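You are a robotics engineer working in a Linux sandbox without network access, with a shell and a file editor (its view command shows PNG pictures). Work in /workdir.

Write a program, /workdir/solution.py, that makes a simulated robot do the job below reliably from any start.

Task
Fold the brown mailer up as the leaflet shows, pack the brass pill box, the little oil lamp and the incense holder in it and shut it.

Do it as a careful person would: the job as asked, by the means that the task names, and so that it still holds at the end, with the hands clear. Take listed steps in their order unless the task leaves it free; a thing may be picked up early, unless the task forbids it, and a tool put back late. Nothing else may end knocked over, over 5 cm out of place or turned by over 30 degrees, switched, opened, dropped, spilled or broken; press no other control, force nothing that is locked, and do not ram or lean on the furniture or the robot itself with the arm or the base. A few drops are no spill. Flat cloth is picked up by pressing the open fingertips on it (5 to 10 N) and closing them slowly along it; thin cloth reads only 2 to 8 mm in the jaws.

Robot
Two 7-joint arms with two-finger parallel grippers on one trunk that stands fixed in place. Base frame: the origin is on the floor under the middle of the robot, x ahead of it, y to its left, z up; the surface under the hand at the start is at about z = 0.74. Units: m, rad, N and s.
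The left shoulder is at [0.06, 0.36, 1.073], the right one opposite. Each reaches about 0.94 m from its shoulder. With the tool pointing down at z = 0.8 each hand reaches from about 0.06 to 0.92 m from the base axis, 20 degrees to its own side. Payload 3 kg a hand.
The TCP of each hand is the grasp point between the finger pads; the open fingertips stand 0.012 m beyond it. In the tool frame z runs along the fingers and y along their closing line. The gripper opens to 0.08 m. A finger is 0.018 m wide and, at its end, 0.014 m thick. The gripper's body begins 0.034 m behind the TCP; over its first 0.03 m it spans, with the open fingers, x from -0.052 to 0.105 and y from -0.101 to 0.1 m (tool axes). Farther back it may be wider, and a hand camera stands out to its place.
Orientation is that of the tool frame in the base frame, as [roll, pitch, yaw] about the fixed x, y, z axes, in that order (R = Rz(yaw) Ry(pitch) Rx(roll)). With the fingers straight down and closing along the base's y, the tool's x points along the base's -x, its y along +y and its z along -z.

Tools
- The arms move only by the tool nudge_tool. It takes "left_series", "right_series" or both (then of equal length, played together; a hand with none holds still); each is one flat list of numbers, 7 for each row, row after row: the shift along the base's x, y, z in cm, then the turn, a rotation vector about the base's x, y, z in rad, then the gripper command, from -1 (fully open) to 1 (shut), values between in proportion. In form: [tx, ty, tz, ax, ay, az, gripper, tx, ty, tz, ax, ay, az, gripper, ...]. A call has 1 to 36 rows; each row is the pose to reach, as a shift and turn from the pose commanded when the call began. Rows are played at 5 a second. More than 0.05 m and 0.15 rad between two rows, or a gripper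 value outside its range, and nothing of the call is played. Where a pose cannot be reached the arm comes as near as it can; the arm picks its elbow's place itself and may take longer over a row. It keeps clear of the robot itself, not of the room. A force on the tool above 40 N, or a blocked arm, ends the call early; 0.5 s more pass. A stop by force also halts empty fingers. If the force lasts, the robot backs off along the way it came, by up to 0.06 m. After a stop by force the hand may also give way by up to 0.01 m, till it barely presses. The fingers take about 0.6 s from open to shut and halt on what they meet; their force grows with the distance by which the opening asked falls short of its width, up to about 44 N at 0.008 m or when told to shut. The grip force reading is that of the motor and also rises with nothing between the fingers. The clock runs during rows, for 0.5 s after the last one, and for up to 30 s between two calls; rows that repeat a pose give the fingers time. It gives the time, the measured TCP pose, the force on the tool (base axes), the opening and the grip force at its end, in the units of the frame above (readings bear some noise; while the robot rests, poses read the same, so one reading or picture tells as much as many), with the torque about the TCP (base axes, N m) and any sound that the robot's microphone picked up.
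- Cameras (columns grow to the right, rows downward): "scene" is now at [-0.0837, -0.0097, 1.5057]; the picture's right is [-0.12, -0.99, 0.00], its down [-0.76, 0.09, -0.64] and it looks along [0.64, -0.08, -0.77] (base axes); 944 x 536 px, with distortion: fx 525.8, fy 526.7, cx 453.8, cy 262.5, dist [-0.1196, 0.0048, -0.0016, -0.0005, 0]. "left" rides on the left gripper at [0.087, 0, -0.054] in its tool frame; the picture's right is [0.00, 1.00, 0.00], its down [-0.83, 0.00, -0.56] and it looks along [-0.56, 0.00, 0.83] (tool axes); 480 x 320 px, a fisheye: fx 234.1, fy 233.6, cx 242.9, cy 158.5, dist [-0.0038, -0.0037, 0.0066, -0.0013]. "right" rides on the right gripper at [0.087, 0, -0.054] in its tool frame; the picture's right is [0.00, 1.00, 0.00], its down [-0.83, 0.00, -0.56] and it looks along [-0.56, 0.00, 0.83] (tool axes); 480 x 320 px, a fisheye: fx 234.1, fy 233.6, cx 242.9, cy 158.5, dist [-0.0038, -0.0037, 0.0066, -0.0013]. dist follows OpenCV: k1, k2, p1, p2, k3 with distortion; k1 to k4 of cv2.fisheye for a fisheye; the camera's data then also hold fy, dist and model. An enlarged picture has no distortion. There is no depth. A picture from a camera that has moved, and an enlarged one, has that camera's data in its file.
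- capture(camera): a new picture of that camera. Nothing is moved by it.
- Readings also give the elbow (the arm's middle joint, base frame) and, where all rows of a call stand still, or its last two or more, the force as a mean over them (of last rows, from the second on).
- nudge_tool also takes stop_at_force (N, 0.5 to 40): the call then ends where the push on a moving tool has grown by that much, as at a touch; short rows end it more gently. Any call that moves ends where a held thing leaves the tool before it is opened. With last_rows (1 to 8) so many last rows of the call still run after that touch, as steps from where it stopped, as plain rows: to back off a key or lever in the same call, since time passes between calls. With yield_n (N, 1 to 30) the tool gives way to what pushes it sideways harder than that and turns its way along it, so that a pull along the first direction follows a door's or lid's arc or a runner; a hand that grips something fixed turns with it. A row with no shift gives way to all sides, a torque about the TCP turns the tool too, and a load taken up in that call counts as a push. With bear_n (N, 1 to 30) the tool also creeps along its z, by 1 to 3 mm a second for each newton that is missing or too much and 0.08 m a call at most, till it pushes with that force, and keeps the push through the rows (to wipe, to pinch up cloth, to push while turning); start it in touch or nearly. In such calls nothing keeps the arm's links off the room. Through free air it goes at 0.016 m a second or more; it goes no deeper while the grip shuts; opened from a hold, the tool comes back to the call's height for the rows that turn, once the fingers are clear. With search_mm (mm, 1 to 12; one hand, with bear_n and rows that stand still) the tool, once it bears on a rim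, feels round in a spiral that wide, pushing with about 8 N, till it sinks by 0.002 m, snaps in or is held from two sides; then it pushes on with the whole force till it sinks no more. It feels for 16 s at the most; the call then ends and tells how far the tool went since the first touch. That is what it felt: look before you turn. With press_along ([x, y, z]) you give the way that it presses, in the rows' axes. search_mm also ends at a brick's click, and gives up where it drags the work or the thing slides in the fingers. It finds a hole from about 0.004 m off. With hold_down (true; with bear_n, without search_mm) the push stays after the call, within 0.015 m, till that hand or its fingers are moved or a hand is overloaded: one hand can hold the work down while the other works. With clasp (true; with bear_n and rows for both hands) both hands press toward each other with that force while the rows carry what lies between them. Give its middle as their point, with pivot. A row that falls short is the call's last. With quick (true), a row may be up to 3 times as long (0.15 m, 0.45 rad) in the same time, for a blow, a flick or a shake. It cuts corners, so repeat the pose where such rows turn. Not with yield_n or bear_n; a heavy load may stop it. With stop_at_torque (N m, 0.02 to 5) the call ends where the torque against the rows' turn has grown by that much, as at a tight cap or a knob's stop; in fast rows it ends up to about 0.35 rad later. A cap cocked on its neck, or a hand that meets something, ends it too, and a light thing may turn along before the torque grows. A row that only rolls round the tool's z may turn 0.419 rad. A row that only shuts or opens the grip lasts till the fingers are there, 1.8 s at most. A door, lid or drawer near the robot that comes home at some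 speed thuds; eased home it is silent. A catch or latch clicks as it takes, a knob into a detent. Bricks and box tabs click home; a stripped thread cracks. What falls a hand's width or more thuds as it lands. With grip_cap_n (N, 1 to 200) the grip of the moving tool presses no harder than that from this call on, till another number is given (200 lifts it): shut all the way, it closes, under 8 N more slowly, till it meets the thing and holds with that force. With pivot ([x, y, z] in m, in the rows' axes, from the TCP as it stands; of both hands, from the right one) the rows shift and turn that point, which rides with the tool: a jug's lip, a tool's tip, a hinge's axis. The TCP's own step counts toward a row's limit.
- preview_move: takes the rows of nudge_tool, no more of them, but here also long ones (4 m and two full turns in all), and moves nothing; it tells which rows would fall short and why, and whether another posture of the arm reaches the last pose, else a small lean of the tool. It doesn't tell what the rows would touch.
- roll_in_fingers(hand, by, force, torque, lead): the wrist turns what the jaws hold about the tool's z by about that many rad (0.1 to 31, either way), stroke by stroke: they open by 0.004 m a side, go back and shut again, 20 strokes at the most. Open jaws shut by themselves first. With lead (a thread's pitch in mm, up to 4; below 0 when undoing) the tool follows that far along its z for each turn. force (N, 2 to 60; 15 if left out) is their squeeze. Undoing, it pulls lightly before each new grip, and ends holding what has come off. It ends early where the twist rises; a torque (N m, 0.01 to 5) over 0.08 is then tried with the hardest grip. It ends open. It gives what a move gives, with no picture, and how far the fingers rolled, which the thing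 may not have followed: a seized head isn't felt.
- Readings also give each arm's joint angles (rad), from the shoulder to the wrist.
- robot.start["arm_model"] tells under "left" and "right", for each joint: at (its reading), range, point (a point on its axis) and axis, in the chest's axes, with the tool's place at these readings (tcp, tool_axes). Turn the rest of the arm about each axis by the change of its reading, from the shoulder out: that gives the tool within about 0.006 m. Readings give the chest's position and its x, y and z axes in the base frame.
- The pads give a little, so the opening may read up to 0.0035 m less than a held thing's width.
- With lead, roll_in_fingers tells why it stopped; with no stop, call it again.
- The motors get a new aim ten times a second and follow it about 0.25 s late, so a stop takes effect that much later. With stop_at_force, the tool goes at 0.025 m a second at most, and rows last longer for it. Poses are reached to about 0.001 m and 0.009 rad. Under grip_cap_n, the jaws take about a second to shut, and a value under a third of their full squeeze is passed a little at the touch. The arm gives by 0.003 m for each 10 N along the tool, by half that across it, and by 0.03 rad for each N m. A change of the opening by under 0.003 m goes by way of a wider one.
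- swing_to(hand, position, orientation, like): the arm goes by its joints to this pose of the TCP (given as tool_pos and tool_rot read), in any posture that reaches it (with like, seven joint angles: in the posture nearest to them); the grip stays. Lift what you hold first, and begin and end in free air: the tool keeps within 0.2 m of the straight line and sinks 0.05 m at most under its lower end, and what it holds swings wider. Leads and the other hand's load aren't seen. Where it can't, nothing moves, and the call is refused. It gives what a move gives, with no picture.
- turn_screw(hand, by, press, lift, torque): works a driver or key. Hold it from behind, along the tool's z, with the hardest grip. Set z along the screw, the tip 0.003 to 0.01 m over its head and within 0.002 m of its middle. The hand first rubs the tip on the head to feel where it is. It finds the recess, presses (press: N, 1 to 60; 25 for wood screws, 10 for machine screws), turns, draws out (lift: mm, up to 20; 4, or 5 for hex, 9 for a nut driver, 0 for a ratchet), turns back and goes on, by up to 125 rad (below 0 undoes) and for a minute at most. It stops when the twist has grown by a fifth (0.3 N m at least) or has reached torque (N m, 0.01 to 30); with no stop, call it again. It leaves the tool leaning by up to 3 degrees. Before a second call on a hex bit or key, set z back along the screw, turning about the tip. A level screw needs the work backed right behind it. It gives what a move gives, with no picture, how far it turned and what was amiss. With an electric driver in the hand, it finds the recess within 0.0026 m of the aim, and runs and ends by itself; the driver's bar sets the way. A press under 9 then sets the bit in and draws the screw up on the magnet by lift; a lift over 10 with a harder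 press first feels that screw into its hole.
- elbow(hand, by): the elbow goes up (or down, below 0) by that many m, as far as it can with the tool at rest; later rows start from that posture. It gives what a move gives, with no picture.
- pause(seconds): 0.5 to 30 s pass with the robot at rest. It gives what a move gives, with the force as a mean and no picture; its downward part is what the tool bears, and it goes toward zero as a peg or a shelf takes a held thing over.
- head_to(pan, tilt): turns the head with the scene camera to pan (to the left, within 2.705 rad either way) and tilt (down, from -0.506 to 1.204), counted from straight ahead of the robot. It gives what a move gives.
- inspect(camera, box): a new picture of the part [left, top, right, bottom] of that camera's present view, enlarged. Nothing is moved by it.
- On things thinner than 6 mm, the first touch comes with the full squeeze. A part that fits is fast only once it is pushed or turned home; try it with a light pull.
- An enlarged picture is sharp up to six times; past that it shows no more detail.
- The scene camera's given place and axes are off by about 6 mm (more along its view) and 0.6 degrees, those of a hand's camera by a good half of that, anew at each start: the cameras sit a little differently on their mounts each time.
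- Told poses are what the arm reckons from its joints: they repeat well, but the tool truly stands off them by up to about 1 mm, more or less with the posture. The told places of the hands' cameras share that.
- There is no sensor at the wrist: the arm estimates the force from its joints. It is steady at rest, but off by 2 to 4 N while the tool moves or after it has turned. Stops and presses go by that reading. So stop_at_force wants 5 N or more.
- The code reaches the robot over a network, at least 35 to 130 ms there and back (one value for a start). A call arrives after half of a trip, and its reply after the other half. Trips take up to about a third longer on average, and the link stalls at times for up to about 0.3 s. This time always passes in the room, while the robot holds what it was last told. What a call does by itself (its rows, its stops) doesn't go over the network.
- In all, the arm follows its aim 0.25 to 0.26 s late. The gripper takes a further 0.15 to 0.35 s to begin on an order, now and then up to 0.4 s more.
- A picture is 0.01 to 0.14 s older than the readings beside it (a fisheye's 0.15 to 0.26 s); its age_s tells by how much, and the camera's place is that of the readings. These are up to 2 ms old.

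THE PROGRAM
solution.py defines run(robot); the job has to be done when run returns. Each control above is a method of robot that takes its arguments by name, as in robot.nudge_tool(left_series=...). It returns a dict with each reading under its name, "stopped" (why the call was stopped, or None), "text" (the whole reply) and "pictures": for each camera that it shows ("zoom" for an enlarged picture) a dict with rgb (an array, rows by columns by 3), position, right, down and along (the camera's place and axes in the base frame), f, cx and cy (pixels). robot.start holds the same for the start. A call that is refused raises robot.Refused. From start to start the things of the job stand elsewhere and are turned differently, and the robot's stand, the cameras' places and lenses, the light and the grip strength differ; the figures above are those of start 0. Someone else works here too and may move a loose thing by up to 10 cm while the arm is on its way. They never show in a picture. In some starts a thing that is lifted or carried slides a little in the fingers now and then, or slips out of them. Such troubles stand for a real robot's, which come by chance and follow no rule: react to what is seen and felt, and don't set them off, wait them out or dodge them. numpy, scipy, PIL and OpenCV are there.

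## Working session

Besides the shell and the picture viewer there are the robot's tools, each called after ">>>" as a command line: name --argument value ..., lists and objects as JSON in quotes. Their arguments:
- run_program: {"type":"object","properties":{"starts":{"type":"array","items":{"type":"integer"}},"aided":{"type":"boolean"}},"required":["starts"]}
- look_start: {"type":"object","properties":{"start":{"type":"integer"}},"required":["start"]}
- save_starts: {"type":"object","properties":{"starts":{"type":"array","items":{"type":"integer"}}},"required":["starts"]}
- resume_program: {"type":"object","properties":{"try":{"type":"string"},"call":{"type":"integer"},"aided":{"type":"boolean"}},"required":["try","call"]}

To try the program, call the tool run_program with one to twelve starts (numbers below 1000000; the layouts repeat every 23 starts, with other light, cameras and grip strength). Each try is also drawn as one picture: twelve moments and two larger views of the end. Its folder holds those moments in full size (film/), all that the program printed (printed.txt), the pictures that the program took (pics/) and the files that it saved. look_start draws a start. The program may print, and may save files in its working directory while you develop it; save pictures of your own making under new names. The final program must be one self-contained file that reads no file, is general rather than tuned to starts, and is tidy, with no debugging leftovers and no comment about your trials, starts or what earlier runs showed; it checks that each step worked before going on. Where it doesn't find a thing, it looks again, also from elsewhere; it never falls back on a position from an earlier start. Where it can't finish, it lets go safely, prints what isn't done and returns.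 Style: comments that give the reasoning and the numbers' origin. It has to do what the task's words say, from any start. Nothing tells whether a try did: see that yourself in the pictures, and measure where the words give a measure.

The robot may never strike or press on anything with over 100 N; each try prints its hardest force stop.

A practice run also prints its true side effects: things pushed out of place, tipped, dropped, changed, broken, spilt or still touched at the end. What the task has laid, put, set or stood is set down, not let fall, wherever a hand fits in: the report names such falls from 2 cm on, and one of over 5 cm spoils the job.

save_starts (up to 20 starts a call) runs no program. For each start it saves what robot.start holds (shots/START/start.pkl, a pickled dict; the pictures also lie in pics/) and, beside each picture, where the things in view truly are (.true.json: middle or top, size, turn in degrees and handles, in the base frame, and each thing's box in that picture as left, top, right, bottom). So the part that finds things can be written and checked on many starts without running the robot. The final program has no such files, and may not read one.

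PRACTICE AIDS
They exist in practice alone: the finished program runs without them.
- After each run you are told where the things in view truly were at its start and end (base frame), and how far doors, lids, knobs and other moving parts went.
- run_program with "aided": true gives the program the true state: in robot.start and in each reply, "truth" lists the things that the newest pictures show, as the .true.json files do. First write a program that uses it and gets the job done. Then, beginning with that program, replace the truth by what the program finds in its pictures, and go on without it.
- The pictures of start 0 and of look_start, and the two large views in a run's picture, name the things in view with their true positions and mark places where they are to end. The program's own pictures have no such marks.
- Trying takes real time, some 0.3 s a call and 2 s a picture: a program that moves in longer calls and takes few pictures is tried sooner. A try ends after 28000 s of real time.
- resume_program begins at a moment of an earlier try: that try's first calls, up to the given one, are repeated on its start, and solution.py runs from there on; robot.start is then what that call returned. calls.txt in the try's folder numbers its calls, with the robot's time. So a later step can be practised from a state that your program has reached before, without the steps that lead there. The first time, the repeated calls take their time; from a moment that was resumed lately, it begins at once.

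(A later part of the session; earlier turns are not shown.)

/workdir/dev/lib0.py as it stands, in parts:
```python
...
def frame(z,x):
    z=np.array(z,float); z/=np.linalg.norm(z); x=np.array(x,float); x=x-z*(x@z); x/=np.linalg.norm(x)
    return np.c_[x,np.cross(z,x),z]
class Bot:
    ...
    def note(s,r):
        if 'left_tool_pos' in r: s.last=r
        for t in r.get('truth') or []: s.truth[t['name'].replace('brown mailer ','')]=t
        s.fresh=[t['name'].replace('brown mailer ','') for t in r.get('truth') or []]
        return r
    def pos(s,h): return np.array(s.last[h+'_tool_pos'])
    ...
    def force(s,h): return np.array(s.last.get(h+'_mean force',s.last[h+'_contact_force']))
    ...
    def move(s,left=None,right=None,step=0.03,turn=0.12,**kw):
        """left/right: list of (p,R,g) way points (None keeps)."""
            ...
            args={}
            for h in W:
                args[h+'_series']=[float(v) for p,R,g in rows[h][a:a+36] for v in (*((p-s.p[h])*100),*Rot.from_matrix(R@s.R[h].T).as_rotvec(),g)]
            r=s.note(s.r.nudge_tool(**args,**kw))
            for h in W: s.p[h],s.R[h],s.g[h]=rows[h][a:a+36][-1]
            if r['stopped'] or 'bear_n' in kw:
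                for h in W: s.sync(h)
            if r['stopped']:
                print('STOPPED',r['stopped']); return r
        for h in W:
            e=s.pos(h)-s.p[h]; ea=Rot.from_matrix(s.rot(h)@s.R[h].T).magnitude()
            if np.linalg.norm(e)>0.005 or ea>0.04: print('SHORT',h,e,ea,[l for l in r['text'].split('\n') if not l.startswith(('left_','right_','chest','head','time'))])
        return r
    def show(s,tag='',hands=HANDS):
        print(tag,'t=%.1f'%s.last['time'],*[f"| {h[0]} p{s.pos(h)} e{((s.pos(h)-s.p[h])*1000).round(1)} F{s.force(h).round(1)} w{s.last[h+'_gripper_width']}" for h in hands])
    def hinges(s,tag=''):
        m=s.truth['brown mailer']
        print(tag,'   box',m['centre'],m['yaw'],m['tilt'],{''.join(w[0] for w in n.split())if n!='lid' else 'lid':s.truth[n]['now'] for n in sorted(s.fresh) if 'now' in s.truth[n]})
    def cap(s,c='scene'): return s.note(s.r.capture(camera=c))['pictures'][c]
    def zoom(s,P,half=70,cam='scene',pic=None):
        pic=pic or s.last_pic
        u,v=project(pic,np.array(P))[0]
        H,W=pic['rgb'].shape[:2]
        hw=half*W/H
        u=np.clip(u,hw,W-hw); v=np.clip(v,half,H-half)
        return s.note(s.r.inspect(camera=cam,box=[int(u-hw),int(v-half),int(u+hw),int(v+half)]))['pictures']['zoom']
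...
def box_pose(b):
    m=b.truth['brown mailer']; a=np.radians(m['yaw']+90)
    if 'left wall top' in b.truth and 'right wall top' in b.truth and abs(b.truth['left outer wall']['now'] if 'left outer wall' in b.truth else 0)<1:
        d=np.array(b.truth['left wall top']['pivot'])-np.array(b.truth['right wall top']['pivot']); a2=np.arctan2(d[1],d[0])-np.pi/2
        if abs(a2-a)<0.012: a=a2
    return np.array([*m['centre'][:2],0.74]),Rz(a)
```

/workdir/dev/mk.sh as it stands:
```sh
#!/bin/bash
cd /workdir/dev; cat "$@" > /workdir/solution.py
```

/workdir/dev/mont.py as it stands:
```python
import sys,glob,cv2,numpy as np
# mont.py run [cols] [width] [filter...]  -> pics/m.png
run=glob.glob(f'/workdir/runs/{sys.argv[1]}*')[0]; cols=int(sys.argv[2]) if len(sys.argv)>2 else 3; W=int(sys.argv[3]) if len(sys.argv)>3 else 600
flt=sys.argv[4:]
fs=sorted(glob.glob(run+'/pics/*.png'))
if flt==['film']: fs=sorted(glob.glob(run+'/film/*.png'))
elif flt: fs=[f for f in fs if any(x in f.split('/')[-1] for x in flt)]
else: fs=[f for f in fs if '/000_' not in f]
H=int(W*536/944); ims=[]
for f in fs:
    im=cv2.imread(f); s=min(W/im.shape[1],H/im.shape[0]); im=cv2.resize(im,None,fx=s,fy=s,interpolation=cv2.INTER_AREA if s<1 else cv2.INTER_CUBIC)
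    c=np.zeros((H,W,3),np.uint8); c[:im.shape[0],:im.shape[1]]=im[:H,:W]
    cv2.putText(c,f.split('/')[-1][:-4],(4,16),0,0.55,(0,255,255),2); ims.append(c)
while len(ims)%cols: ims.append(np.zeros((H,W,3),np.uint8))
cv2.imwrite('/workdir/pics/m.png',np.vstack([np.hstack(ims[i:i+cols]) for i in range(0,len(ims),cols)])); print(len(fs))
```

View /workdir/pics/m.png

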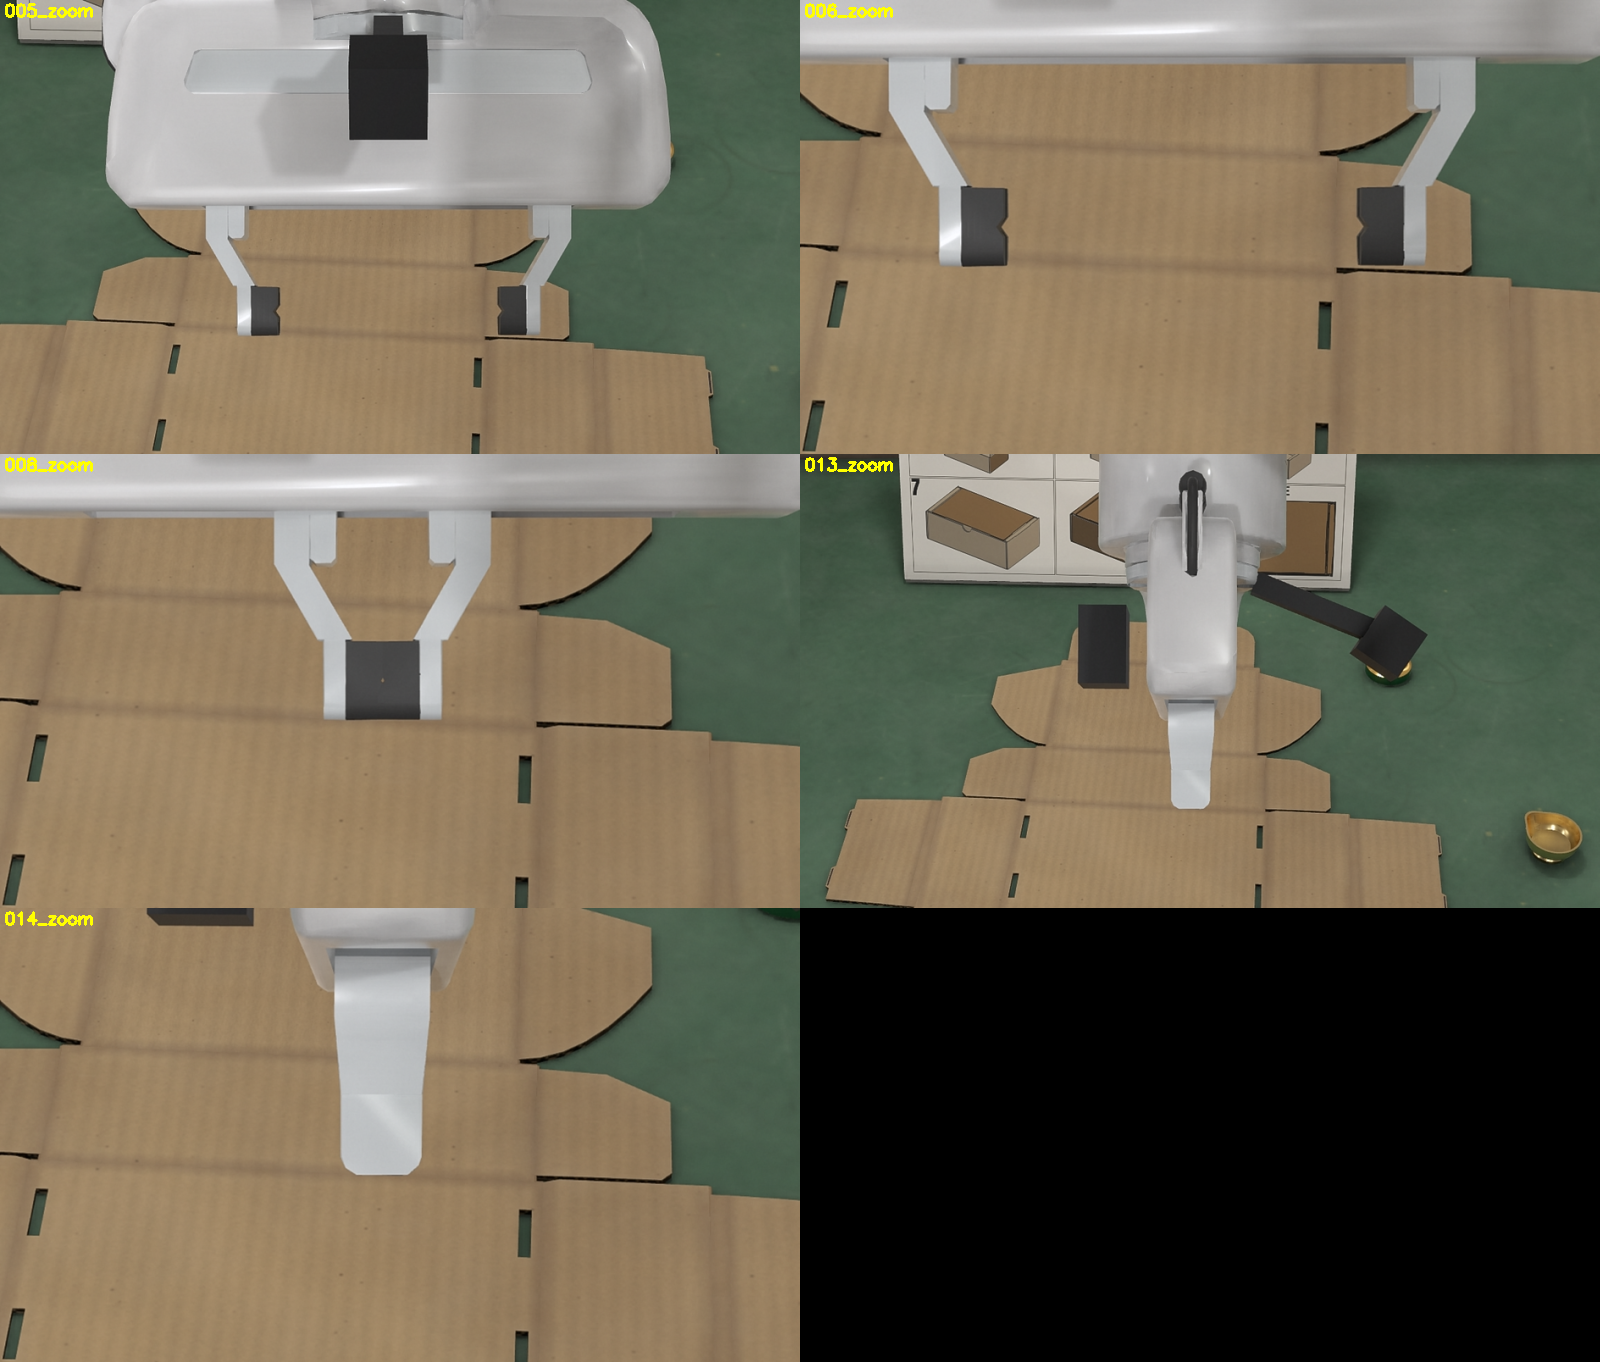

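```bash
cd /workdir/dev; cat > e2.py <<'EOF'
def run(robot):
    b=Bot(robot); b.last_pic=robot.start['pictures']['scene']
    O,B=box_pose(b); print(O,B)
    W=lambda u,v,w: O+B@np.array([u,v,w])
    # left holds floor, closing along u, camera to the left
    RL=B@frame([0,0,-1],[0,1,0]); RR=B@frame([0,0,-1],[-1,0,0])
    b.move(left=[(W(0,0.05,0.15),RL,-0.5),(W(0,0.05,0.03),RL,-0.5)],right=[(W(0,-0.255,0.15),RR,1),(W(0,-0.255,0.03),RR,1)]); b.show()
    b.cap()
    b.move(left=[(W(0,0.05,0.010),None,None)],stop_at_force=6,step=0.002); b.show('touch L')
    b.move(left=[(None,None,None)]*5,bear_n=12,hold_down=True); b.show('hold')
    b.move(right=[(W(0,-0.255,0.008),None,None)],stop_at_force=6,step=0.002); b.show('touch R')
    z=b.pos('right')[2]-0.74
    print(b.last['text'])
    for dz in (0.0,0.0005,0.001,0.0015):
        b.move(right=[(W(0,-0.255,z+dz),None,None)]*4); b.show('z%.4f'%dz,['right'])
    zt=0.0127
    for v in np.arange(-0.249,-0.2405,0.001):
        b.move(right=[(W(0,v,zt),None,None)]*4); b.show('v%.4f'%v); b.hinges()
    b.zoom(W(0,-0.15,0.03),half=60)
    L=0.131
    for a in (1,2,4,6,9,12,16,20,25,30):
        a=np.radians(a)
        b.move(right=[(W(0,v+L*(1-np.cos(a)),zt+L*np.sin(a)),None,None)]*4,step=0.003); b.show('a%.0f'%np.degrees(a),['right']); b.hinges()
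    b.zoom(W(0,-0.15,0.03),half=60)
EOF
./mk.sh lib0.py e2.py
```

```text
(no output)
```

>>> run_program --starts '[14]' --aided true

```text
start 14: the program ran to its end; ended at 47 s after 30 calls; force stops 0; side effects: mailer is still touched; picture: runs/005_start14/film.png
truly, at the start (base frame, m): brown mailer middle [0.55, -0.095, 0.741], turned -91.0 degrees; brass pill box middle [0.497, 0.211, 0.751], turned 107.0 degrees; brown mailer inside top [0.554, -0.095, 0.743], turned -91.0 degrees; little oil lamp middle [0.605, -0.428, 0.75], turned -88.0 degrees; incense holder middle [0.764, -0.279, 0.751], turned 145.0 degrees; brown mailer right inner wall middle [0.546, -0.294, 0.741], turned to 0.0 degrees (shut 90.0, open 0.0); brown mailer left front ear middle [0.465, 0.027, 0.741], turned to -0.0 degrees (shut 90.0, open 0.0); brown mailer right wall top middle [0.547, -0.259, 0.741], turned to 0.0 degrees (shut 90.0, open 0.0); brown mailer front wall middle [0.462, -0.093, 0.741], turned to -0.0 degrees (shut 90.0, open 0.0); brown mailer left outer wall middle [0.552, 0.035, 0.741], turned to -0.0 degrees (shut 90.0, open 0.0); brown mailer left wall top middle [0.553, 0.07, 0.741], turned to 0.0 degrees (shut 90.0, open 0.0); brown mailer left inner wall middle [0.553, 0.105, 0.741], turned to 0.0 degrees (shut 90.0, open 0.0); brown mailer right outer wall middle [0.547, -0.224, 0.741], turned to -0.0 degrees (shut 90.0, open 0.0); brown mailer right front ear middle [0.461, -0.213, 0.741], turned to -0.0 degrees (shut 90.0, open 0.0); brown mailer right back ear middle [0.634, -0.216, 0.741], turned to 0.0 degrees (shut 90.0, open 0.0); brown mailer left back ear middle [0.638, 0.024, 0.741], turned to 0.0 degrees (shut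 90.0, open 0.0)
truly, at the end (base frame, m): brown mailer middle [0.55, -0.095, 0.741], turned -91.0 degrees; brass pill box middle [0.497, 0.211, 0.751], turned 107.0 degrees; brown mailer inside top [0.554, -0.095, 0.743], turned -91.0 degrees; little oil lamp middle [0.605, -0.428, 0.75], turned -88.0 degrees; incense holder middle [0.764, -0.279, 0.751], turned 145.0 degrees; brown mailer right inner wall middle [0.546, -0.294, 0.742], turned to -0.4 degrees (shut 90.0, open 0.0); brown mailer left outer wall middle [0.553, 0.035, 0.742], turned to 0.0 degrees (shut 90.0, open 0.0); brown mailer right wall top middle [0.547, -0.26, 0.742], turned to -0.4 degrees (shut 90.0, open 0.0); brown mailer back wall middle [0.638, -0.097, 0.741], turned to 0.0 degrees (shut 90.0, open 0.0); brown mailer front wall middle [0.462, -0.093, 0.741], turned to 0.0 degrees (shut 90.0, open 0.0); brown mailer left back ear middle [0.639, 0.023, 0.742], turned to 0.0 degrees (shut 90.0, open 0.0); brown mailer left front ear middle [0.466, 0.027, 0.742], turned to 0.0 degrees (shut 90.0, open 0.0); brown mailer left wall top middle [0.553, 0.07, 0.742], turned to -0.0 degrees (shut 90.0, open 0.0); brown mailer right outer wall middle [0.548, -0.225, 0.742], turned to 0.4 degrees (shut 90.0, open 0.0); brown mailer left inner wall middle [0.554, 0.104, 0.742], turned to -0.0 degrees (shut 90.0, open 0.0); brown mailer right back ear middle [0.635, -0.217, 0.742], turned to -0.0 degrees (shut 90.0, open 0.0)
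truly, parts that move: brown mailer right inner wall turns from 90 (shut) to 0 (open) degrees: 0 at the start, -0.4 to 7 on the way, -0.4 at the end; brown mailer left front ear turns from 90 (shut) to 0 (open) degrees: -0 at the start, -0 to -0 on the way, 0 at the end; brown mailer right wall top turns from 90 (shut) to 0 (open) degrees: 0 at the start, -0.4 to 7.8 on the way, -0.4 at the end; brown mailer front wall turns from 90 (shut) to 0 (open) degrees: -0 at the start, -0 to -0 on the way, 0 at the end; brown mailer left outer wall turns from 90 (shut) to 0 (open) degrees: -0 at the start, -0 to -0 on the way, 0 at the end; brown mailer left wall top turns from 90 (shut) to 0 (open) degrees: 0 at the start, 0 to 0 on the way, -0 at the end; brown mailer left inner wall turns from 90 (shut) to 0 (open) degrees: 0 at the start, 0 to 0 on the way, -0 at the end; brown mailer right outer wall turns from 90 (shut) to 0 (open) degrees: -0 at the start, -0 to 12.8 on the way, 0.4 at the end
-1.3 -0.2] F[ 0.2 -4.   1.4] w0.0
    box [0.55, -0.095, 0.741] -91.0 0 {'bw': 0.0, 'fw': 0.0, 'lbe': 0.0, 'lfe': 0.0, 'liw': -0.0, 'low': 0.0, 'lwt': -0.0, 'rbe': -0.0, 'riw': -0.0, 'row': 0.9, 'rwt': 0.1}
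a2 t=32.6 | r p[ 0.5457 -0.3372  0.7571] e[ 0.2 -1.3 -0.2] F[-0.9 -2.9  0.6] w0.0
    box [0.55, -0.095, 0.741] -91.0 0 {'bw': 0.0, 'fw': 0.0, 'lbe': 0.0, 'lfe': 0.0, 'liw': -0.0, 'low': 0.0, 'lwt': -0.0, 'rbe': -0.0, 'riw': 0.4, 'row': 1.5, 'rwt': 0.6}
a4 t=34.1 | r p[ 0.5455 -0.3368  0.7616] e[-0.  -1.2 -0.2] F[ 0.6 -2.9 -0.7] w0.0
    box [0.55, -0.095, 0.741] -91.0 0 {'bw': 0.0, 'fw': 0.0, 'lbe': 0.0, 'lfe': 0.0, 'liw': -0.0, 'low': 0.0, 'lwt': -0.0, 'rbe': -0.0, 'riw': 1.3, 'row': 2.6, 'rwt': 1.5}
a6 t=35.7 | r p[ 0.5455 -0.3363  0.7665] e[-0.  -1.1  0.1] F[ 0.5 -3.3  0.1] w0.0
    box [0.55, -0.095, 0.741] -91.0 0 {'bw': 0.0, 'fw': 0.0, 'lbe': 0.0, 'lfe': 0.0, 'liw': -0.0, 'low': 0.0, 'lwt': -0.0, 'rbe': -0.0, 'riw': 2.4, 'row': 3.6, 'rwt': 2.7}
a9 t=37.4 | r p[ 0.5454 -0.3355  0.7735] e[-0.2 -1.2  0.3] F[ 1.1 -3.3 -0.4] w0.0
    box [0.55, -0.095, 0.741] -91.0 0 {'bw': 0.0, 'fw': 0.0, 'lbe': 0.0, 'lfe': 0.0, 'liw': -0.0, 'low': 0.0, 'lwt': -0.0, 'rbe': -0.0, 'riw': 3.8, 'row': 5.2, 'rwt': 4.2}
a12 t=39.2 | r p[ 0.5456 -0.334   0.7802] e[ 0.  -0.9  0.3] F[ 0.6 -3.7  0.4] w0.0
    box [0.55, -0.095, 0.741] -91.0 0 {'bw': 0.0, 'fw': 0.0, 'lbe': 0.0, 'lfe': 0.0, 'liw': -0.0, 'low': 0.0, 'lwt': -0.0, 'rbe': -0.0, 'riw': 5.0, 'row': 7.0, 'rwt': 5.4}
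a16 t=41.1 | r p[ 0.5457 -0.3317  0.7891] e[ 0.1 -0.8  0.3] F[ 1.5 -1.8  0.2] w0.0
    box [0.55, -0.095, 0.741] -91.0 0 {'bw': 0.0, 'fw': 0.0, 'lbe': 0.0, 'lfe': 0.0, 'liw': -0.0, 'low': 0.0, 'lwt': -0.0, 'rbe': -0.0, 'riw': 6.0, 'row': 10.0, 'rwt': 6.6}
a20 t=43.1 | r p[ 0.5456 -0.3287  0.7975] e[-0.1 -0.6 -0. ] F[ 0.2 -1.1 -1.8] w0.0
    box [0.55, -0.095, 0.741] -91.0 0 {'bw': 0.0, 'fw': 0.0, 'lbe': 0.0, 'lfe': 0.0, 'liw': -0.0, 'low': 0.0, 'lwt': -0.0, 'rbe': -0.0, 'riw': 7.0, 'row': 12.8, 'rwt': 7.8}
a25 t=45.2 | r p[ 0.5454 -0.324   0.8082] e[-0.4 -0.3  0.1] F[0.5 1.1 1.1] w0.0
    box [0.55, -0.095, 0.741] -91.0 0 {'bw': 0.0, 'fw': 0.0, 'lbe': 0.0, 'lfe': 0.0, 'liw': -0.0, 'low': 0.0, 'lwt': -0.0, 'rfe': 0.0, 'riw': -0.4, 'row': 0.4, 'rwt': -0.4}
a30 t=47.1 | r p[ 0.5462 -0.3188  0.8187] e[ 0.4 -0.4  0.5] F[-1.4 -0.4  0.6] w0.0
    box [0.55, -0.095, 0.741] -91.0 0 {'bw': 0.0, 'fw': 0.0, 'lbe': 0.0, 'lfe': 0.0, 'liw': -0.0, 'low': 0.0, 'lwt': -0.0, 'rbe': -0.0, 'riw': -0.4, 'row': 0.4, 'rwt': -0.4}
```

```bash
cd /workdir; grep -v "^    box" runs/005_start14/printed.txt | cut -c1-170 | grep -v "^left_\|^right_\|^chest" | head -32; python3 dev/mont.py 005 3 620
```

```text
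[ 0.55  -0.095  0.74 ] [[ 0.9998  0.0186  0.    ]
 [-0.0186  0.9998 -0.    ]
 [-0.      0.      1.    ]]
 t=5.1 | l p[ 0.5507 -0.0449  0.7699] e[-0.2  0.1 -0.1] F[-1.6 -0.6  2.1] w0.0603 | r p[ 0.5451 -0.3497  0.7699] e[-0.2  0.3 -0.1] F[ 0.  -0.8 -0.1] w0.0
STOPPED stopped in row 10 (left hand): the force on the tool changed by as much as was asked; the commanded pose now lies on the row's line, as far along as the tool got
touch L t=7.8 | l p[ 0.5519 -0.0452  0.7556] e[0. 0. 0.] F[0.  1.7 0.9] w0.0603 | r p[ 0.5451 -0.3497  0.7699] e[-0.2  0.3 -0.1] F[ 0.7 -1.6  0.4] w0.0
hold t=9.4 | l p[ 0.5519 -0.0452  0.7555] e[0. 0. 0.] F[-1.8  4.2 11.5] w0.0601 | r p[ 0.545  -0.3497  0.7701] e[-0.3  0.3  0.1] F[ 0.7 -0.8  0.2] w0.0
STOPPED stopped in row 11 (right hand): the force on the tool changed by as much as was asked; the commanded pose now lies on the row's line, as far along as the tool got
touch R t=12.1 | l p[ 0.5519 -0.0452  0.7555] e[0. 0. 0.] F[-1.9  3.8 11.3] w0.0601 | r p[ 0.5449 -0.3496  0.7518] e[0. 0. 0.] F[0.9 0.  0.6] w0.0
time: 12.1
right joints allow a turn about the tool's z of: [2.793, -4.538]
head pan, tilt: [-0.138, 0.824]
stopped in row 11 (right hand): the force on the tool changed by as much as was asked; the commanded pose now lies on the row's line, as far along as the tool got
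z0.0000 t=13.5 | r p[ 0.5454 -0.3498  0.7522] e[0.1 0.2 0.4] F[0.3 0.3 1.8] w0.0
z0.0005 t=14.8 | r p[ 0.5454 -0.3498  0.7522] e[ 0.1  0.2 -0.1] F[0.4 0.8 1.7] w0.0
z0.0010 t=16.2 | r p[ 0.5456 -0.3498  0.7533] e[0.3 0.2 0.5] F[0.1 1.  0.8] w0.0
z0.0015 t=17.5 | r p[ 0.5456 -0.3498  0.7533] e[0.3 0.2 0. ] F[-0.   0.8  0.7] w0.0
v-0.2490 t=18.9 | l p[ 0.5519 -0.0453  0.7555] e[ 0.  -0.1  0. ] F[-1.5  3.2 11.3] w0.0601 | r p[ 0.5458 -0.3437  0.7523] e[ 0.4  0.3 -0.4] F[0.4 1.2 1.3] w0.0
v-0.2480 t=20.2 | l p[ 0.5519 -0.0453  0.7555] e[ 0.  -0.1  0. ] F[-1.7  3.2 11.8] w0.0601 | r p[ 0.5457 -0.3429  0.7526] e[ 0.3  0.1 -0.1] F[ 0.2 -0.1  2.5] w0.0
v-0.2470 t=21.6 | l p[ 0.552  -0.0453  0.7555] e[ 0.1 -0.1  0. ] F[-1.6  3.2 11.7] w0.0601 | r p[ 0.5458 -0.3418  0.7527] e[0.4 0.2 0. ] F[-0.2  0.   2.3] w0.0
v-0.2460 t=23.0 | l p[ 0.552  -0.0454  0.7555] e[ 0.1 -0.2  0. ] F[-1.4  3.  11.6] w0.0601 | r p[ 0.5458 -0.3407  0.7531] e[0.4 0.3 0.4] F[-1.1 -0.7  1.9] w0.0
v-0.2450 t=24.3 | l p[ 0.552  -0.0454  0.7555] e[ 0.1 -0.2  0. ] F[-1.4  2.8 11.7] w0.0601 | r p[ 0.5458 -0.3407  0.7531] e[ 0.4 -0.7  0.4] F[-1.3 -1.   1.7] w0.0
v-0.2440 t=25.7 | l p[ 0.552  -0.0454  0.7555] e[ 0.1 -0.2  0. ] F[-1.5  3.1 11.8] w0.0601 | r p[ 0.5458 -0.3389  0.753 ] e[0.3 0.1 0.3] F[-0.4 -0.4  1.6] w0.0
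v-0.2430 t=27.1 | l p[ 0.552  -0.0454  0.7555] e[ 0.1 -0.2  0. ] F[-1.9  3.4 11.7] w0.0601 | r p[ 0.5456 -0.338   0.753 ] e[ 0.1 -0.   0.3] F[ 0.7 -0.6  1.2] w0.0
v-0.2420 t=28.4 | l p[ 0.552  -0.0454  0.7555] e[ 0.1 -0.2  0. ] F[-1.5  3.5 12.2] w0.0601 | r p[ 0.5458 -0.3372  0.7528] e[ 0.3 -0.2  0.1] F[ 0.1 -2.5  1.8] w0.0
v-0.2410 t=29.8 | l p[ 0.552  -0.0454  0.7555] e[ 0.1 -0.2  0. ] F[-1.6  3.5 12. ] w0.0601 | r p[ 0.5458 -0.3371  0.7528] e[ 0.3 -1.1  0.1] F[ 0. -4.  1.] w0.0
a1 t=31.2 | r p[ 0.5458 -0.3372  0.7548] e[ 0.3 -1.3 -0.2] F[ 0.2 -4.   1.4] w0.0
a2 t=32.6 | r p[ 0.5457 -0.3372  0.7571] e[ 0.2 -1.3 -0.2] F[-0.9 -2.9  0.6] w0.0
a4 t=34.1 | r p[ 0.5455 -0.3368  0.7616] e[-0.  -1.2 -0.2] F[ 0.6 -2.9 -0.7] w0.0
a6 t=35.7 | r p[ 0.5455 -0.3363  0.7665] e[-0.  -1.1  0.1] F[ 0.5 -3.3  0.1] w0.0
a9 t=37.4 | r p[ 0.5454 -0.3355  0.7735] e[-0.2 -1.2  0.3] F[ 1.1 -3.3 -0.4] w0.0
a12 t=39.2 | r p[ 0.5456 -0.334   0.7802] e[ 0.  -0.9  0.3] F[ 0.6 -3.7  0.4] w0.0
3
```

View /workdir/pics/m.png

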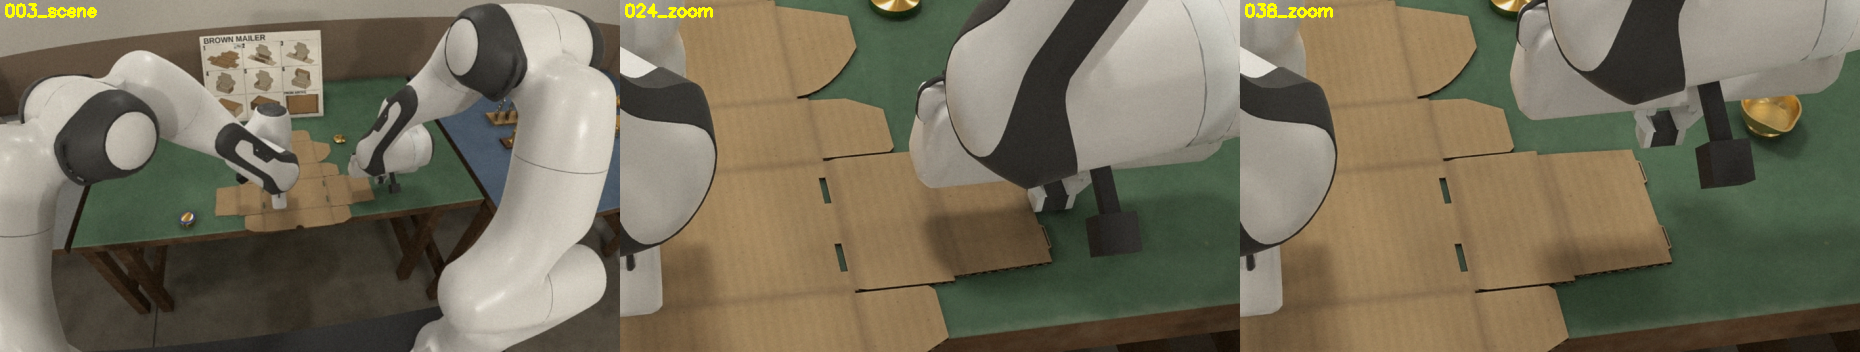

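```bash
cd /workdir/dev; cat > e3.py <<'EOF'
def run(robot):
    b=Bot(robot); b.last_pic=robot.start['pictures']['scene']
    O,B=box_pose(b)
    W=lambda u,v,w: O+B@np.array([u,v,w])
    RL=B@frame([0,-0.25,-1],[1,0,0]); RR=B@frame([0,0,-1],[0,-1,0])
    RL90=B@frame([0,0,-1],[0,1,0])
    b.move(left=[(W(0.035,0.09,0.15),RL90,1),(W(0.035,0.09,0.12),RL,1),(W(0.035,0.08,0.03),RL,1)],right=[(W(-0.145,-0.07,0.15),RR,1),(W(-0.145,-0.07,0.12),RR,1),(W(-0.145,-0.07,0.03),RR,1)]); b.show()
    b.cap()
    b.move(left=[(W(0.035,0.08,0.010),None,None)],stop_at_force=6,step=0.002); b.show('touch L')
    b.move(left=[(None,None,None)]*5,bear_n=12,hold_down=True); b.show('hold')
    zt=0.0124
    V=-0.06
    b.move(right=[(W(-0.14,V,zt),None,None)]); 
    L=0.063; H=-0.0565
    def tcp(a,press,d):
        a=np.radians(a)
        if a<=np.pi/2:
            e=np.array([H-L*np.cos(a)-0.0015*np.sin(a),0.0015+L*np.sin(a)-0.0015*np.cos(a)])
            return W(e[0]-0.0135+press,V,e[1]-d+zt)
        r=L-d
        e=np.array([H-r*np.cos(a)-0.0015*np.sin(a),0.0015+r*np.sin(a)-0.0015*np.cos(a)])
        return W(e[0]-0.0135,V,e[1]+zt)
    def st(tag):
        print(tag,'F',b.force('right').round(1),'e',((b.pos('right')-b.p['right'])*1000).round(1),{k:b.truth[k]['now'] for k in b.fresh if 'front' in k},b.truth['brown mailer']['centre'],b.truth['brown mailer']['tilt'])
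    for pr in (0,0.0012,0.0024):
        b.move(right=[(tcp(0,pr,0),None,None)]*3); st('press')
    dd=lambda a: float(np.interp(a,[0,30,70],[0,0,0.008]))
    pp=lambda a: float(np.interp(a,[0,30,60],[0.0024,0.0024,0]))
    cur=0
    for tgt in (60,90,120,150,175):
        for a0 in range(cur,tgt,15):
            a1=min(tgt,a0+15)
            b.move(right=[(tcp(a,pp(a),dd(a)),None,None) for a in np.linspace(a0,a1,6)[1:]]+[(None,None,None)]*2); st('a%d'%a1)
        b.zoom(W(-0.05,0,0.03),half=60)
        back=max(20,tgt-75)
        b.move(right=[(tcp(a,0,dd(a)),None,None) for a in np.linspace(tgt,back,10)[1:]]); st('  back%d'%back)
        for k in (1,4,10):
            b.note(robot.pause(seconds=k)); st('  wait%d'%k)
        cur=back
    b.cap()
EOF
./mk.sh lib0.py e3.py; sed -i "s/print('STOPPED',r\['stopped'\])/print('STOPPED',r['stopped'][:70])/" lib0.py; ./mk.sh lib0.py e3.py
```

```text
(no output)
```

>>> run_program --starts '[14]' --aided true

```text
start 14: the program ran to its end; ended at 170 s after 64 calls; force stops 0; side effects: mailer is still touched; picture: runs/006_start14/film.png
truly, at the start (base frame, m): brown mailer middle [0.55, -0.095, 0.741], turned -91.0 degrees; brass pill box middle [0.497, 0.211, 0.751], turned 107.0 degrees; brown mailer inside top [0.554, -0.095, 0.743], turned -91.0 degrees; little oil lamp middle [0.605, -0.428, 0.75], turned -88.0 degrees; incense holder middle [0.764, -0.279, 0.751], turned 145.0 degrees; brown mailer right inner wall middle [0.546, -0.294, 0.741], turned to 0.0 degrees (shut 90.0, open 0.0); brown mailer left front ear middle [0.465, 0.027, 0.741], turned to -0.0 degrees (shut 90.0, open 0.0); brown mailer right wall top middle [0.547, -0.259, 0.741], turned to 0.0 degrees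 (shut 90.0, open 0.0); brown mailer front wall middle [0.462, -0.093, 0.741], turned to -0.0 degrees (shut 90.0, open 0.0); brown mailer left outer wall middle [0.552, 0.035, 0.741], turned to -0.0 degrees (shut 90.0, open 0.0); brown mailer left wall top middle [0.553, 0.07, 0.741], turned to 0.0 degrees (shut 90.0, open 0.0); brown mailer left inner wall middle [0.553, 0.105, 0.741], turned to 0.0 degrees (shut 90.0, open 0.0); brown mailer right outer wall middle [0.547, -0.224, 0.741], turned to -0.0 degrees (shut 90.0, open 0.0); brown mailer right front ear middle [0.461, -0.213, 0.741], turned to -0.0 degrees (shut 90.0, open 0.0); brown mailer right back ear middle [0.634, -0.216, 0.741], turned to 0.0 degrees (shut 90.0, open 0.0); brown mailer left back ear middle [0.638, 0.024, 0.741], turned to 0.0 degrees (shut 90.0, open 0.0)
truly, at the end (base frame, m): brown mailer middle [0.551, -0.096, 0.741], turned -91.0 degrees; brass pill box middle [0.497, 0.211, 0.751], turned 107.0 degrees; brown mailer inside top [0.555, -0.096, 0.743], turned -91.0 degrees; little oil lamp middle [0.605, -0.428, 0.75], turned -88.0 degrees; incense holder middle [0.764, -0.279, 0.751], turned 145.0 degrees; brown mailer left outer wall middle [0.553, 0.034, 0.742], turned to 0.1 degrees (shut 90.0, open 0.0); brown mailer left back ear middle [0.64, 0.023, 0.742], turned to 0.1 degrees (shut 90.0, open 0.0); brown mailer front wall middle [0.464, -0.095, 0.742], turned to 0.9 degrees (shut 90.0, open 0.0); brown mailer right front ear middle [0.463, -0.215, 0.742], turned to -0.0 degrees (shut 90.0, open 0.0); brown mailer left wall top middle [0.554, 0.069, 0.742], turned to -0.0 degrees (shut 90.0, open 0.0); brown mailer back wall middle [0.64, -0.097, 0.741], turned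 to 0.0 degrees (shut 90.0, open 0.0); brown mailer right outer wall middle [0.549, -0.226, 0.742], turned to 0.0 degrees (shut 90.0, open 0.0); brown mailer left inner wall middle [0.554, 0.103, 0.742], turned to -0.0 degrees (shut 90.0, open 0.0); brown mailer left front ear middle [0.467, 0.025, 0.742], turned to -0.0 degrees (shut 90.0, open 0.0); brown mailer right wall top middle [0.549, -0.261, 0.742], turned to -0.0 degrees (shut 90.0, open 0.0); brown mailer left lid wing middle [0.728, 0.012, 0.742], turned to 0.1 degrees (shut 90.0, open 0.0)
truly, parts that move: brown mailer right inner wall turns from 90 (shut) to 0 (open) degrees: 0 at the start, 0 to 0 on the way, 0 at the end; brown mailer left front ear turns from 90 (shut) to 0 (open) degrees: -0 at the start, -0 to -0 on the way, -0 at the end; brown mailer right wall top turns from 90 (shut) to 0 (open) degrees: 0 at the start, 0 to 0 on the way, -0 at the end; brown mailer front wall turns from 90 (shut) to 0 (open) degrees: -0 at the start, -0 to 1.1 on the way, 0.9 at the end; brown mailer left outer wall turns from 90 (shut) to 0 (open) degrees: -0 at the start, -0 to 0.2 on the way, 0.1 at the end; brown mailer left wall top turns from 90 (shut) to 0 (open) degrees: 0 at the start, 0 to 0 on the way, -0 at the end; brown mailer left inner wall turns from 90 (shut) to 0 (open) degrees: 0 at the start, 0 to 0 on the way, -0 at the end; brown mailer right outer wall turns from 90 (shut) to 0 (open) degrees: -0 at the start, -0 to -0 on the way, 0 at the end
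ar': -0.0, 'left front ear': -0.0} [0.551, -0.096, 0.741] 0
a120 F [1.2 2.3 3.8] e [-1.6 -0.2  1. ] {'front wall': 1.0, 'right front ear': -0.0, 'left front ear': -0.0} [0.551, -0.096, 0.741] 0
a135 F [2.1 3.8 3.8] e [-0.7 -0.6  0.4] {'front wall': 1.0, 'right front ear': -0.0, 'left front ear': -0.0} [0.551, -0.096, 0.741] 0
a150 F [3.  2.6 1.8] e [-1.6 -0.5  0. ] {'front wall': 1.0, 'right front ear': -0.0, 'left front ear': -0.0} [0.551, -0.096, 0.741] 0
  back75 F [4.5 2.9 2.8] e [-1.2  0.2  0. ] {'front wall': 0.9, 'right front ear': -0.0, 'left front ear': -0.0} [0.551, -0.096, 0.741] 0
  wait1 F [4.2 2.2 2.6] e [-0.8 -0.   0.2] {'front wall': 0.9, 'right front ear': -0.0, 'left front ear': -0.0} [0.551, -0.096, 0.741] 0
  wait4 F [3.8 2.3 2.3] e [-0.8 -0.   0.2] {'front wall': 0.9, 'right front ear': -0.0, 'left front ear': -0.0} [0.551, -0.096, 0.741] 0
  wait10 F [3.1 2.2 2.3] e [-0.8 -0.   0.2] {'front wall': 0.9, 'right front ear': -0.0, 'left front ear': -0.0} [0.551, -0.096, 0.741] 0
a90 F [3.9 2.8 3.7] e [-0.8 -0.2  0.1] {'front wall': 0.9, 'right front ear': -0.0, 'left front ear': -0.0} [0.551, -0.096, 0.741] 0
a105 F [3.7 2.4 1.1] e [-1.4 -0.2  0.2] {'front wall': 0.9, 'right front ear': -0.0, 'left front ear': -0.0} [0.551, -0.096, 0.741] 0
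a120 F [2.  1.3 3. ] e [-1.3 -0.4  0.5] {'front wall': 0.9, 'right front ear': -0.0, 'left front ear': -0.0} [0.551, -0.096, 0.741] 0
a135 F [2.1 1.  3.3] e [-1.4 -0.2  0.1] {'front wall': 0.9, 'right front ear': -0.0, 'left front ear': -0.0} [0.551, -0.096, 0.741] 0
a150 F [0.9 3.  2.9] e [-1.  -0.4  0.6] {'front wall': 0.9, 'right front ear': -0.0, 'left front ear': -0.0} [0.551, -0.096, 0.741] 0
a165 F [1.6 2.3 4.7] e [-1.4 -0.3 -0.1] {'front wall': 0.9, 'right front ear': -0.0, 'left front ear': -0.0} [0.551, -0.096, 0.741] 0
a175 F [2.6 2.1 3.3] e [-1.1 -0.7  0.3] {'front wall': 0.9, 'right front ear': -0.0, 'left front ear': -0.0} [0.551, -0.096, 0.741] 0
  back100 F [2.2 4.  3.5] e [-1.6 -0.3 -0. ] {'front wall': 0.9, 'right front ear': -0.0, 'left front ear': -0.0} [0.551, -0.096, 0.741] 0
  wait1 F [2.4 4.  3.2] e [-1.3 -0.2 -0.1] {'front wall': 0.9, 'right front ear': -0.0, 'left front ear': -0.0} [0.551, -0.096, 0.741] 0
  wait4 F [2.  4.3 3.2] e [-1.3 -0.3 -0.1] {'front wall': 0.9, 'right front ear': -0.0, 'left front ear': -0.0} [0.551, -0.096, 0.741] 0
  wait10 F [1.9 4.6 3. ] e [-1.3 -0.3 -0.1] {'front wall': 0.9, 'right front ear': -0.0, 'left front ear': -0.0} [0.551, -0.096, 0.741] 0
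```

```bash
cd /workdir; sed "s/'right front ear'/rfe/; s/'left front ear'/lfe/; s/'front wall'/fw/" runs/006*/printed.txt | cut -c1-150; python3 dev/mont.py 006 3 620
```

```text
 t=7.0 | l p[ 0.5864 -0.016   0.7706] e[-0.1 -0.3  0.6] F[ 0.2 -2.   1.7] w0.0 | r p[ 0.4025 -0.1625  0.7699] e[-1.2 -0.2 -0.1] F[1.9 3.  3. ] w0.0
STOPPED stopped in row 8 (left hand): the force on the tool changed by as much
touch L t=9.3 | l p[ 0.5868 -0.0161  0.7583] e[0. 0. 0.] F[-1.6 -0.4  1.2] w0.0 | r p[ 0.4028 -0.1625  0.7701] e[-0.9 -0.2  0.1] F[2.8 2.7 3.4] w0.0
hold t=10.9 | l p[ 0.5873 -0.0166  0.757 ] e[0. 0. 0.] F[-4.9  3.   9.4] w0.0 | r p[ 0.4026 -0.1625  0.7702] e[-1.1 -0.2  0.2] F[2.5 3.3 3.1] w0.0
press F [2.9 2.4 3.3] e [-1.   0.   0.1] {fw: -0.0, rfe: 0.0, lfe: 0.0} [0.551, -0.095, 0.741] 0
press F [2.9 3.4 3.4] e [-1.4 -0.2  0.2] {fw: -0.0, rfe: 0.0, lfe: 0.0} [0.551, -0.095, 0.741] 0
press F [2.1 4.2 3.5] e [-1.4 -0.2  0.5] {fw: -0.0, rfe: 0.0, lfe: 0.0} [0.551, -0.095, 0.741] 0
a15 F [2.  1.2 2.2] e [-0.9  0.1  0.6] {fw: 1.1, rfe: 0.0, lfe: 0.0} [0.551, -0.096, 0.741] 0
a30 F [3.4 2.8 3.5] e [-1.  -0.1  0.3] {fw: 1.1, rfe: 0.0, lfe: 0.0} [0.551, -0.096, 0.741] 0
a45 F [4.  3.4 3.2] e [-0.8 -0.   0.5] {fw: 1.1, rfe: 0.0, lfe: 0.0} [0.551, -0.096, 0.741] 0
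a60 F [2.2 0.8 3. ] e [-0.9  0.2 -0.1] {fw: 1.1, rfe: 0.0, lfe: 0.0} [0.551, -0.096, 0.741] 0
  back20 F [2.9 2.8 3. ] e [-0.7  0.1  0.5] {fw: 1.1, rfe: -0.0, lfe: 0.0} [0.551, -0.096, 0.741] 0
  wait1 F [3.1 2.8 3. ] e [-0.7  0.1  0.6] {fw: 1.1, rfe: -0.0, lfe: 0.0} [0.551, -0.096, 0.741] 0
  wait4 F [3.2 2.8 3. ] e [-0.7  0.1  0.6] {fw: 1.0, rfe: -0.0, lfe: 0.0} [0.551, -0.096, 0.741] 0
  wait10 F [2.9 3.1 2.8] e [-0.7  0.1  0.6] {fw: 1.0, rfe: -0.0, lfe: 0.0} [0.551, -0.096, 0.741] 0
a35 F [2.5 3.  2. ] e [-1.  -0.2 -0. ] {fw: 1.0, rfe: -0.0, lfe: 0.0} [0.551, -0.096, 0.741] 0
a50 F [3.1 3.8 4.5] e [-1.2  0.1  0. ] {fw: 1.0, rfe: -0.0, lfe: 0.0} [0.551, -0.096, 0.741] 0
a65 F [2.7 1.6 1.7] e [-1.1  0.1  0.2] {fw: 1.0, rfe: -0.0, lfe: 0.0} [0.551, -0.096, 0.741] 0
a80 F [1.4 3.5 1.4] e [-0.6 -0.2  0.1] {fw: 1.0, rfe: -0.0, lfe: 0.0} [0.551, -0.096, 0.741] 0
a90 F [1.3 1.7 3.2] e [-1.2 -0.3 -0.2] {fw: 1.0, rfe: -0.0, lfe: 0.0} [0.551, -0.096, 0.741] 0
  back20 F [2.6 3.7 2.2] e [-0.8 -0.   0.4] {fw: 1.0, rfe: -0.0, lfe: 0.0} [0.551, -0.096, 0.741] 0
  wait1 F [2.6 3.8 2.2] e [-0.8 -0.1  0.5] {fw: 1.0, rfe: -0.0, lfe: 0.0} [0.551, -0.096, 0.741] 0
  wait4 F [2.4 3.3 2.6] e [-0.8 -0.1  0.5] {fw: 1.0, rfe: -0.0, lfe: 0.0} [0.551, -0.096, 0.741] 0
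  wait10 F [2.4 2.4 2.9] e [-0.8 -0.1  0.5] {fw: 1.0, rfe: -0.0, lfe: 0.0} [0.551, -0.096, 0.741] 0
a35 F [2.5 1.  2.8] e [-1.1 -0.  -0. ] {fw: 1.0, rfe: -0.0, lfe: 0.0} [0.551, -0.096, 0.741] 0
a50 F [2.  1.2 2.3] e [-0.7  0.2  0.7] {fw: 1.0, rfe: -0.0, lfe: -0.0} [0.551, -0.096, 0.741] 0
a65 F [1.7 2.2 3.1] e [-0.9 -0.2  0.8] {fw: 1.0, rfe: -0.0, lfe: -0.0} [0.551, -0.096, 0.741] 0
a80 F [2.1 2.8 2.9] e [-1.3 -0.4  0. ] {fw: 1.0, rfe: -0.0, lfe: -0.0} [0.551, -0.096, 0.741] 0
a95 F [2.8 1.6 4.4] e [-1.4 -0.   0.2] {fw: 1.0, rfe: -0.0, lfe: -0.0} [0.551, -0.096, 0.741] 0
a110 F [1.6 3.4 2.6] e [-1.4 -0.5  0.7] {fw: 1.0, rfe: -0.0, lfe: -0.0} [0.551, -0.096, 0.741] 0
a120 F [1.6 1.6 2.4] e [-0.8 -0.4  0.7] {fw: 1.0, rfe: -0.0, lfe: -0.0} [0.551, -0.096, 0.741] 0
  back45 F [2.4 3.1 2.9] e [-1.   0.  -0.1] {fw: 1.0, rfe: -0.0, lfe: -0.0} [0.551, -0.096, 0.741] 0
  wait1 F [3.  2.6 3.2] e [-1.2 -0.3  0.5] {fw: 1.0, rfe: -0.0, lfe: -0.0} [0.551, -0.096, 0.741] 0
  wait4 F [3.  2.7 3.3] e [-1.2 -0.3  0.5] {fw: 1.0, rfe: -0.0, lfe: -0.0} [0.551, -0.096, 0.741] 0
  wait10 F [3.1 3.  2.9] e [-1.2 -0.3  0.5] {fw: 1.0, rfe: -0.0, lfe: -0.0} [0.551, -0.096, 0.741] 0
a60 F [1.7 3.4 2.4] e [-0.9 -0.2  0.4] {fw: 1.0, rfe: -0.0, lfe: -0.0} [0.551, -0.096, 0.741] 0
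a75 F [3.1 1.7 2.6] e [-0.7 -0.1  0.2] {fw: 1.0, rfe: -0.0, lfe: -0.0} [0.551, -0.096, 0.741] 0
a90 F [1.8 2.2 3.6] e [-1.  -0.3 -0.1] {fw: 1.0, rfe: -0.0, lfe: -0.0} [0.551, -0.096, 0.741] 0
a105 F [3.7 3.3 3.3] e [-1.2 -0.6  0.4] {fw: 1.0, rfe: -0.0, lfe: -0.0} [0.551, -0.096, 0.741] 0
a120 F [1.2 2.3 3.8] e [-1.6 -0.2  1. ] {fw: 1.0, rfe: -0.0, lfe: -0.0} [0.551, -0.096, 0.741] 0
a135 F [2.1 3.8 3.8] e [-0.7 -0.6  0.4] {fw: 1.0, rfe: -0.0, lfe: -0.0} [0.551, -0.096, 0.741] 0
a150 F [3.  2.6 1.8] e [-1.6 -0.5  0. ] {fw: 1.0, rfe: -0.0, lfe: -0.0} [0.551, -0.096, 0.741] 0
  back75 F [4.5 2.9 2.8] e [-1.2  0.2  0. ] {fw: 0.9, rfe: -0.0, lfe: -0.0} [0.551, -0.096, 0.741] 0
  wait1 F [4.2 2.2 2.6] e [-0.8 -0.   0.2] {fw: 0.9, rfe: -0.0, lfe: -0.0} [0.551, -0.096, 0.741] 0
  wait4 F [3.8 2.3 2.3] e [-0.8 -0.   0.2] {fw: 0.9, rfe: -0.0, lfe: -0.0} [0.551, -0.096, 0.741] 0
  wait10 F [3.1 2.2 2.3] e [-0.8 -0.   0.2] {fw: 0.9, rfe: -0.0, lfe: -0.0} [0.551, -0.096, 0.741] 0
a90 F [3.9 2.8 3.7] e [-0.8 -0.2  0.1] {fw: 0.9, rfe: -0.0, lfe: -0.0} [0.551, -0.096, 0.741] 0
a105 F [3.7 2.4 1.1] e [-1.4 -0.2  0.2] {fw: 0.9, rfe: -0.0, lfe: -0.0} [0.551, -0.096, 0.741] 0
a120 F [2.  1.3 3. ] e [-1.3 -0.4  0.5] {fw: 0.9, rfe: -0.0, lfe: -0.0} [0.551, -0.096, 0.741] 0
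a135 F [2.1 1.  3.3] e [-1.4 -0.2  0.1] {fw: 0.9, rfe: -0.0, lfe: -0.0} [0.551, -0.096, 0.741] 0
a150 F [0.9 3.  2.9] e [-1.  -0.4  0.6] {fw: 0.9, rfe: -0.0, lfe: -0.0} [0.551, -0.096, 0.741] 0
a165 F [1.6 2.3 4.7] e [-1.4 -0.3 -0.1] {fw: 0.9, rfe: -0.0, lfe: -0.0} [0.551, -0.096, 0.741] 0
a175 F [2.6 2.1 3.3] e [-1.1 -0.7  0.3] {fw: 0.9, rfe: -0.0, lfe: -0.0} [0.551, -0.096, 0.741] 0
  back100 F [2.2 4.  3.5] e [-1.6 -0.3 -0. ] {fw: 0.9, rfe: -0.0, lfe: -0.0} [0.551, -0.096, 0.741] 0
  wait1 F [2.4 4.  3.2] e [-1.3 -0.2 -0.1] {fw: 0.9, rfe: -0.0, lfe: -0.0} [0.551, -0.096, 0.741] 0
  wait4 F [2.  4.3 3.2] e [-1.3 -0.3 -0.1] {fw: 0.9, rfe: -0.0, lfe: -0.0} [0.551, -0.096, 0.741] 0
  wait10 F [1.9 4.6 3. ] e [-1.3 -0.3 -0.1] {fw: 0.9, rfe: -0.0, lfe: -0.0} [0.551, -0.096, 0.741] 0
7
```

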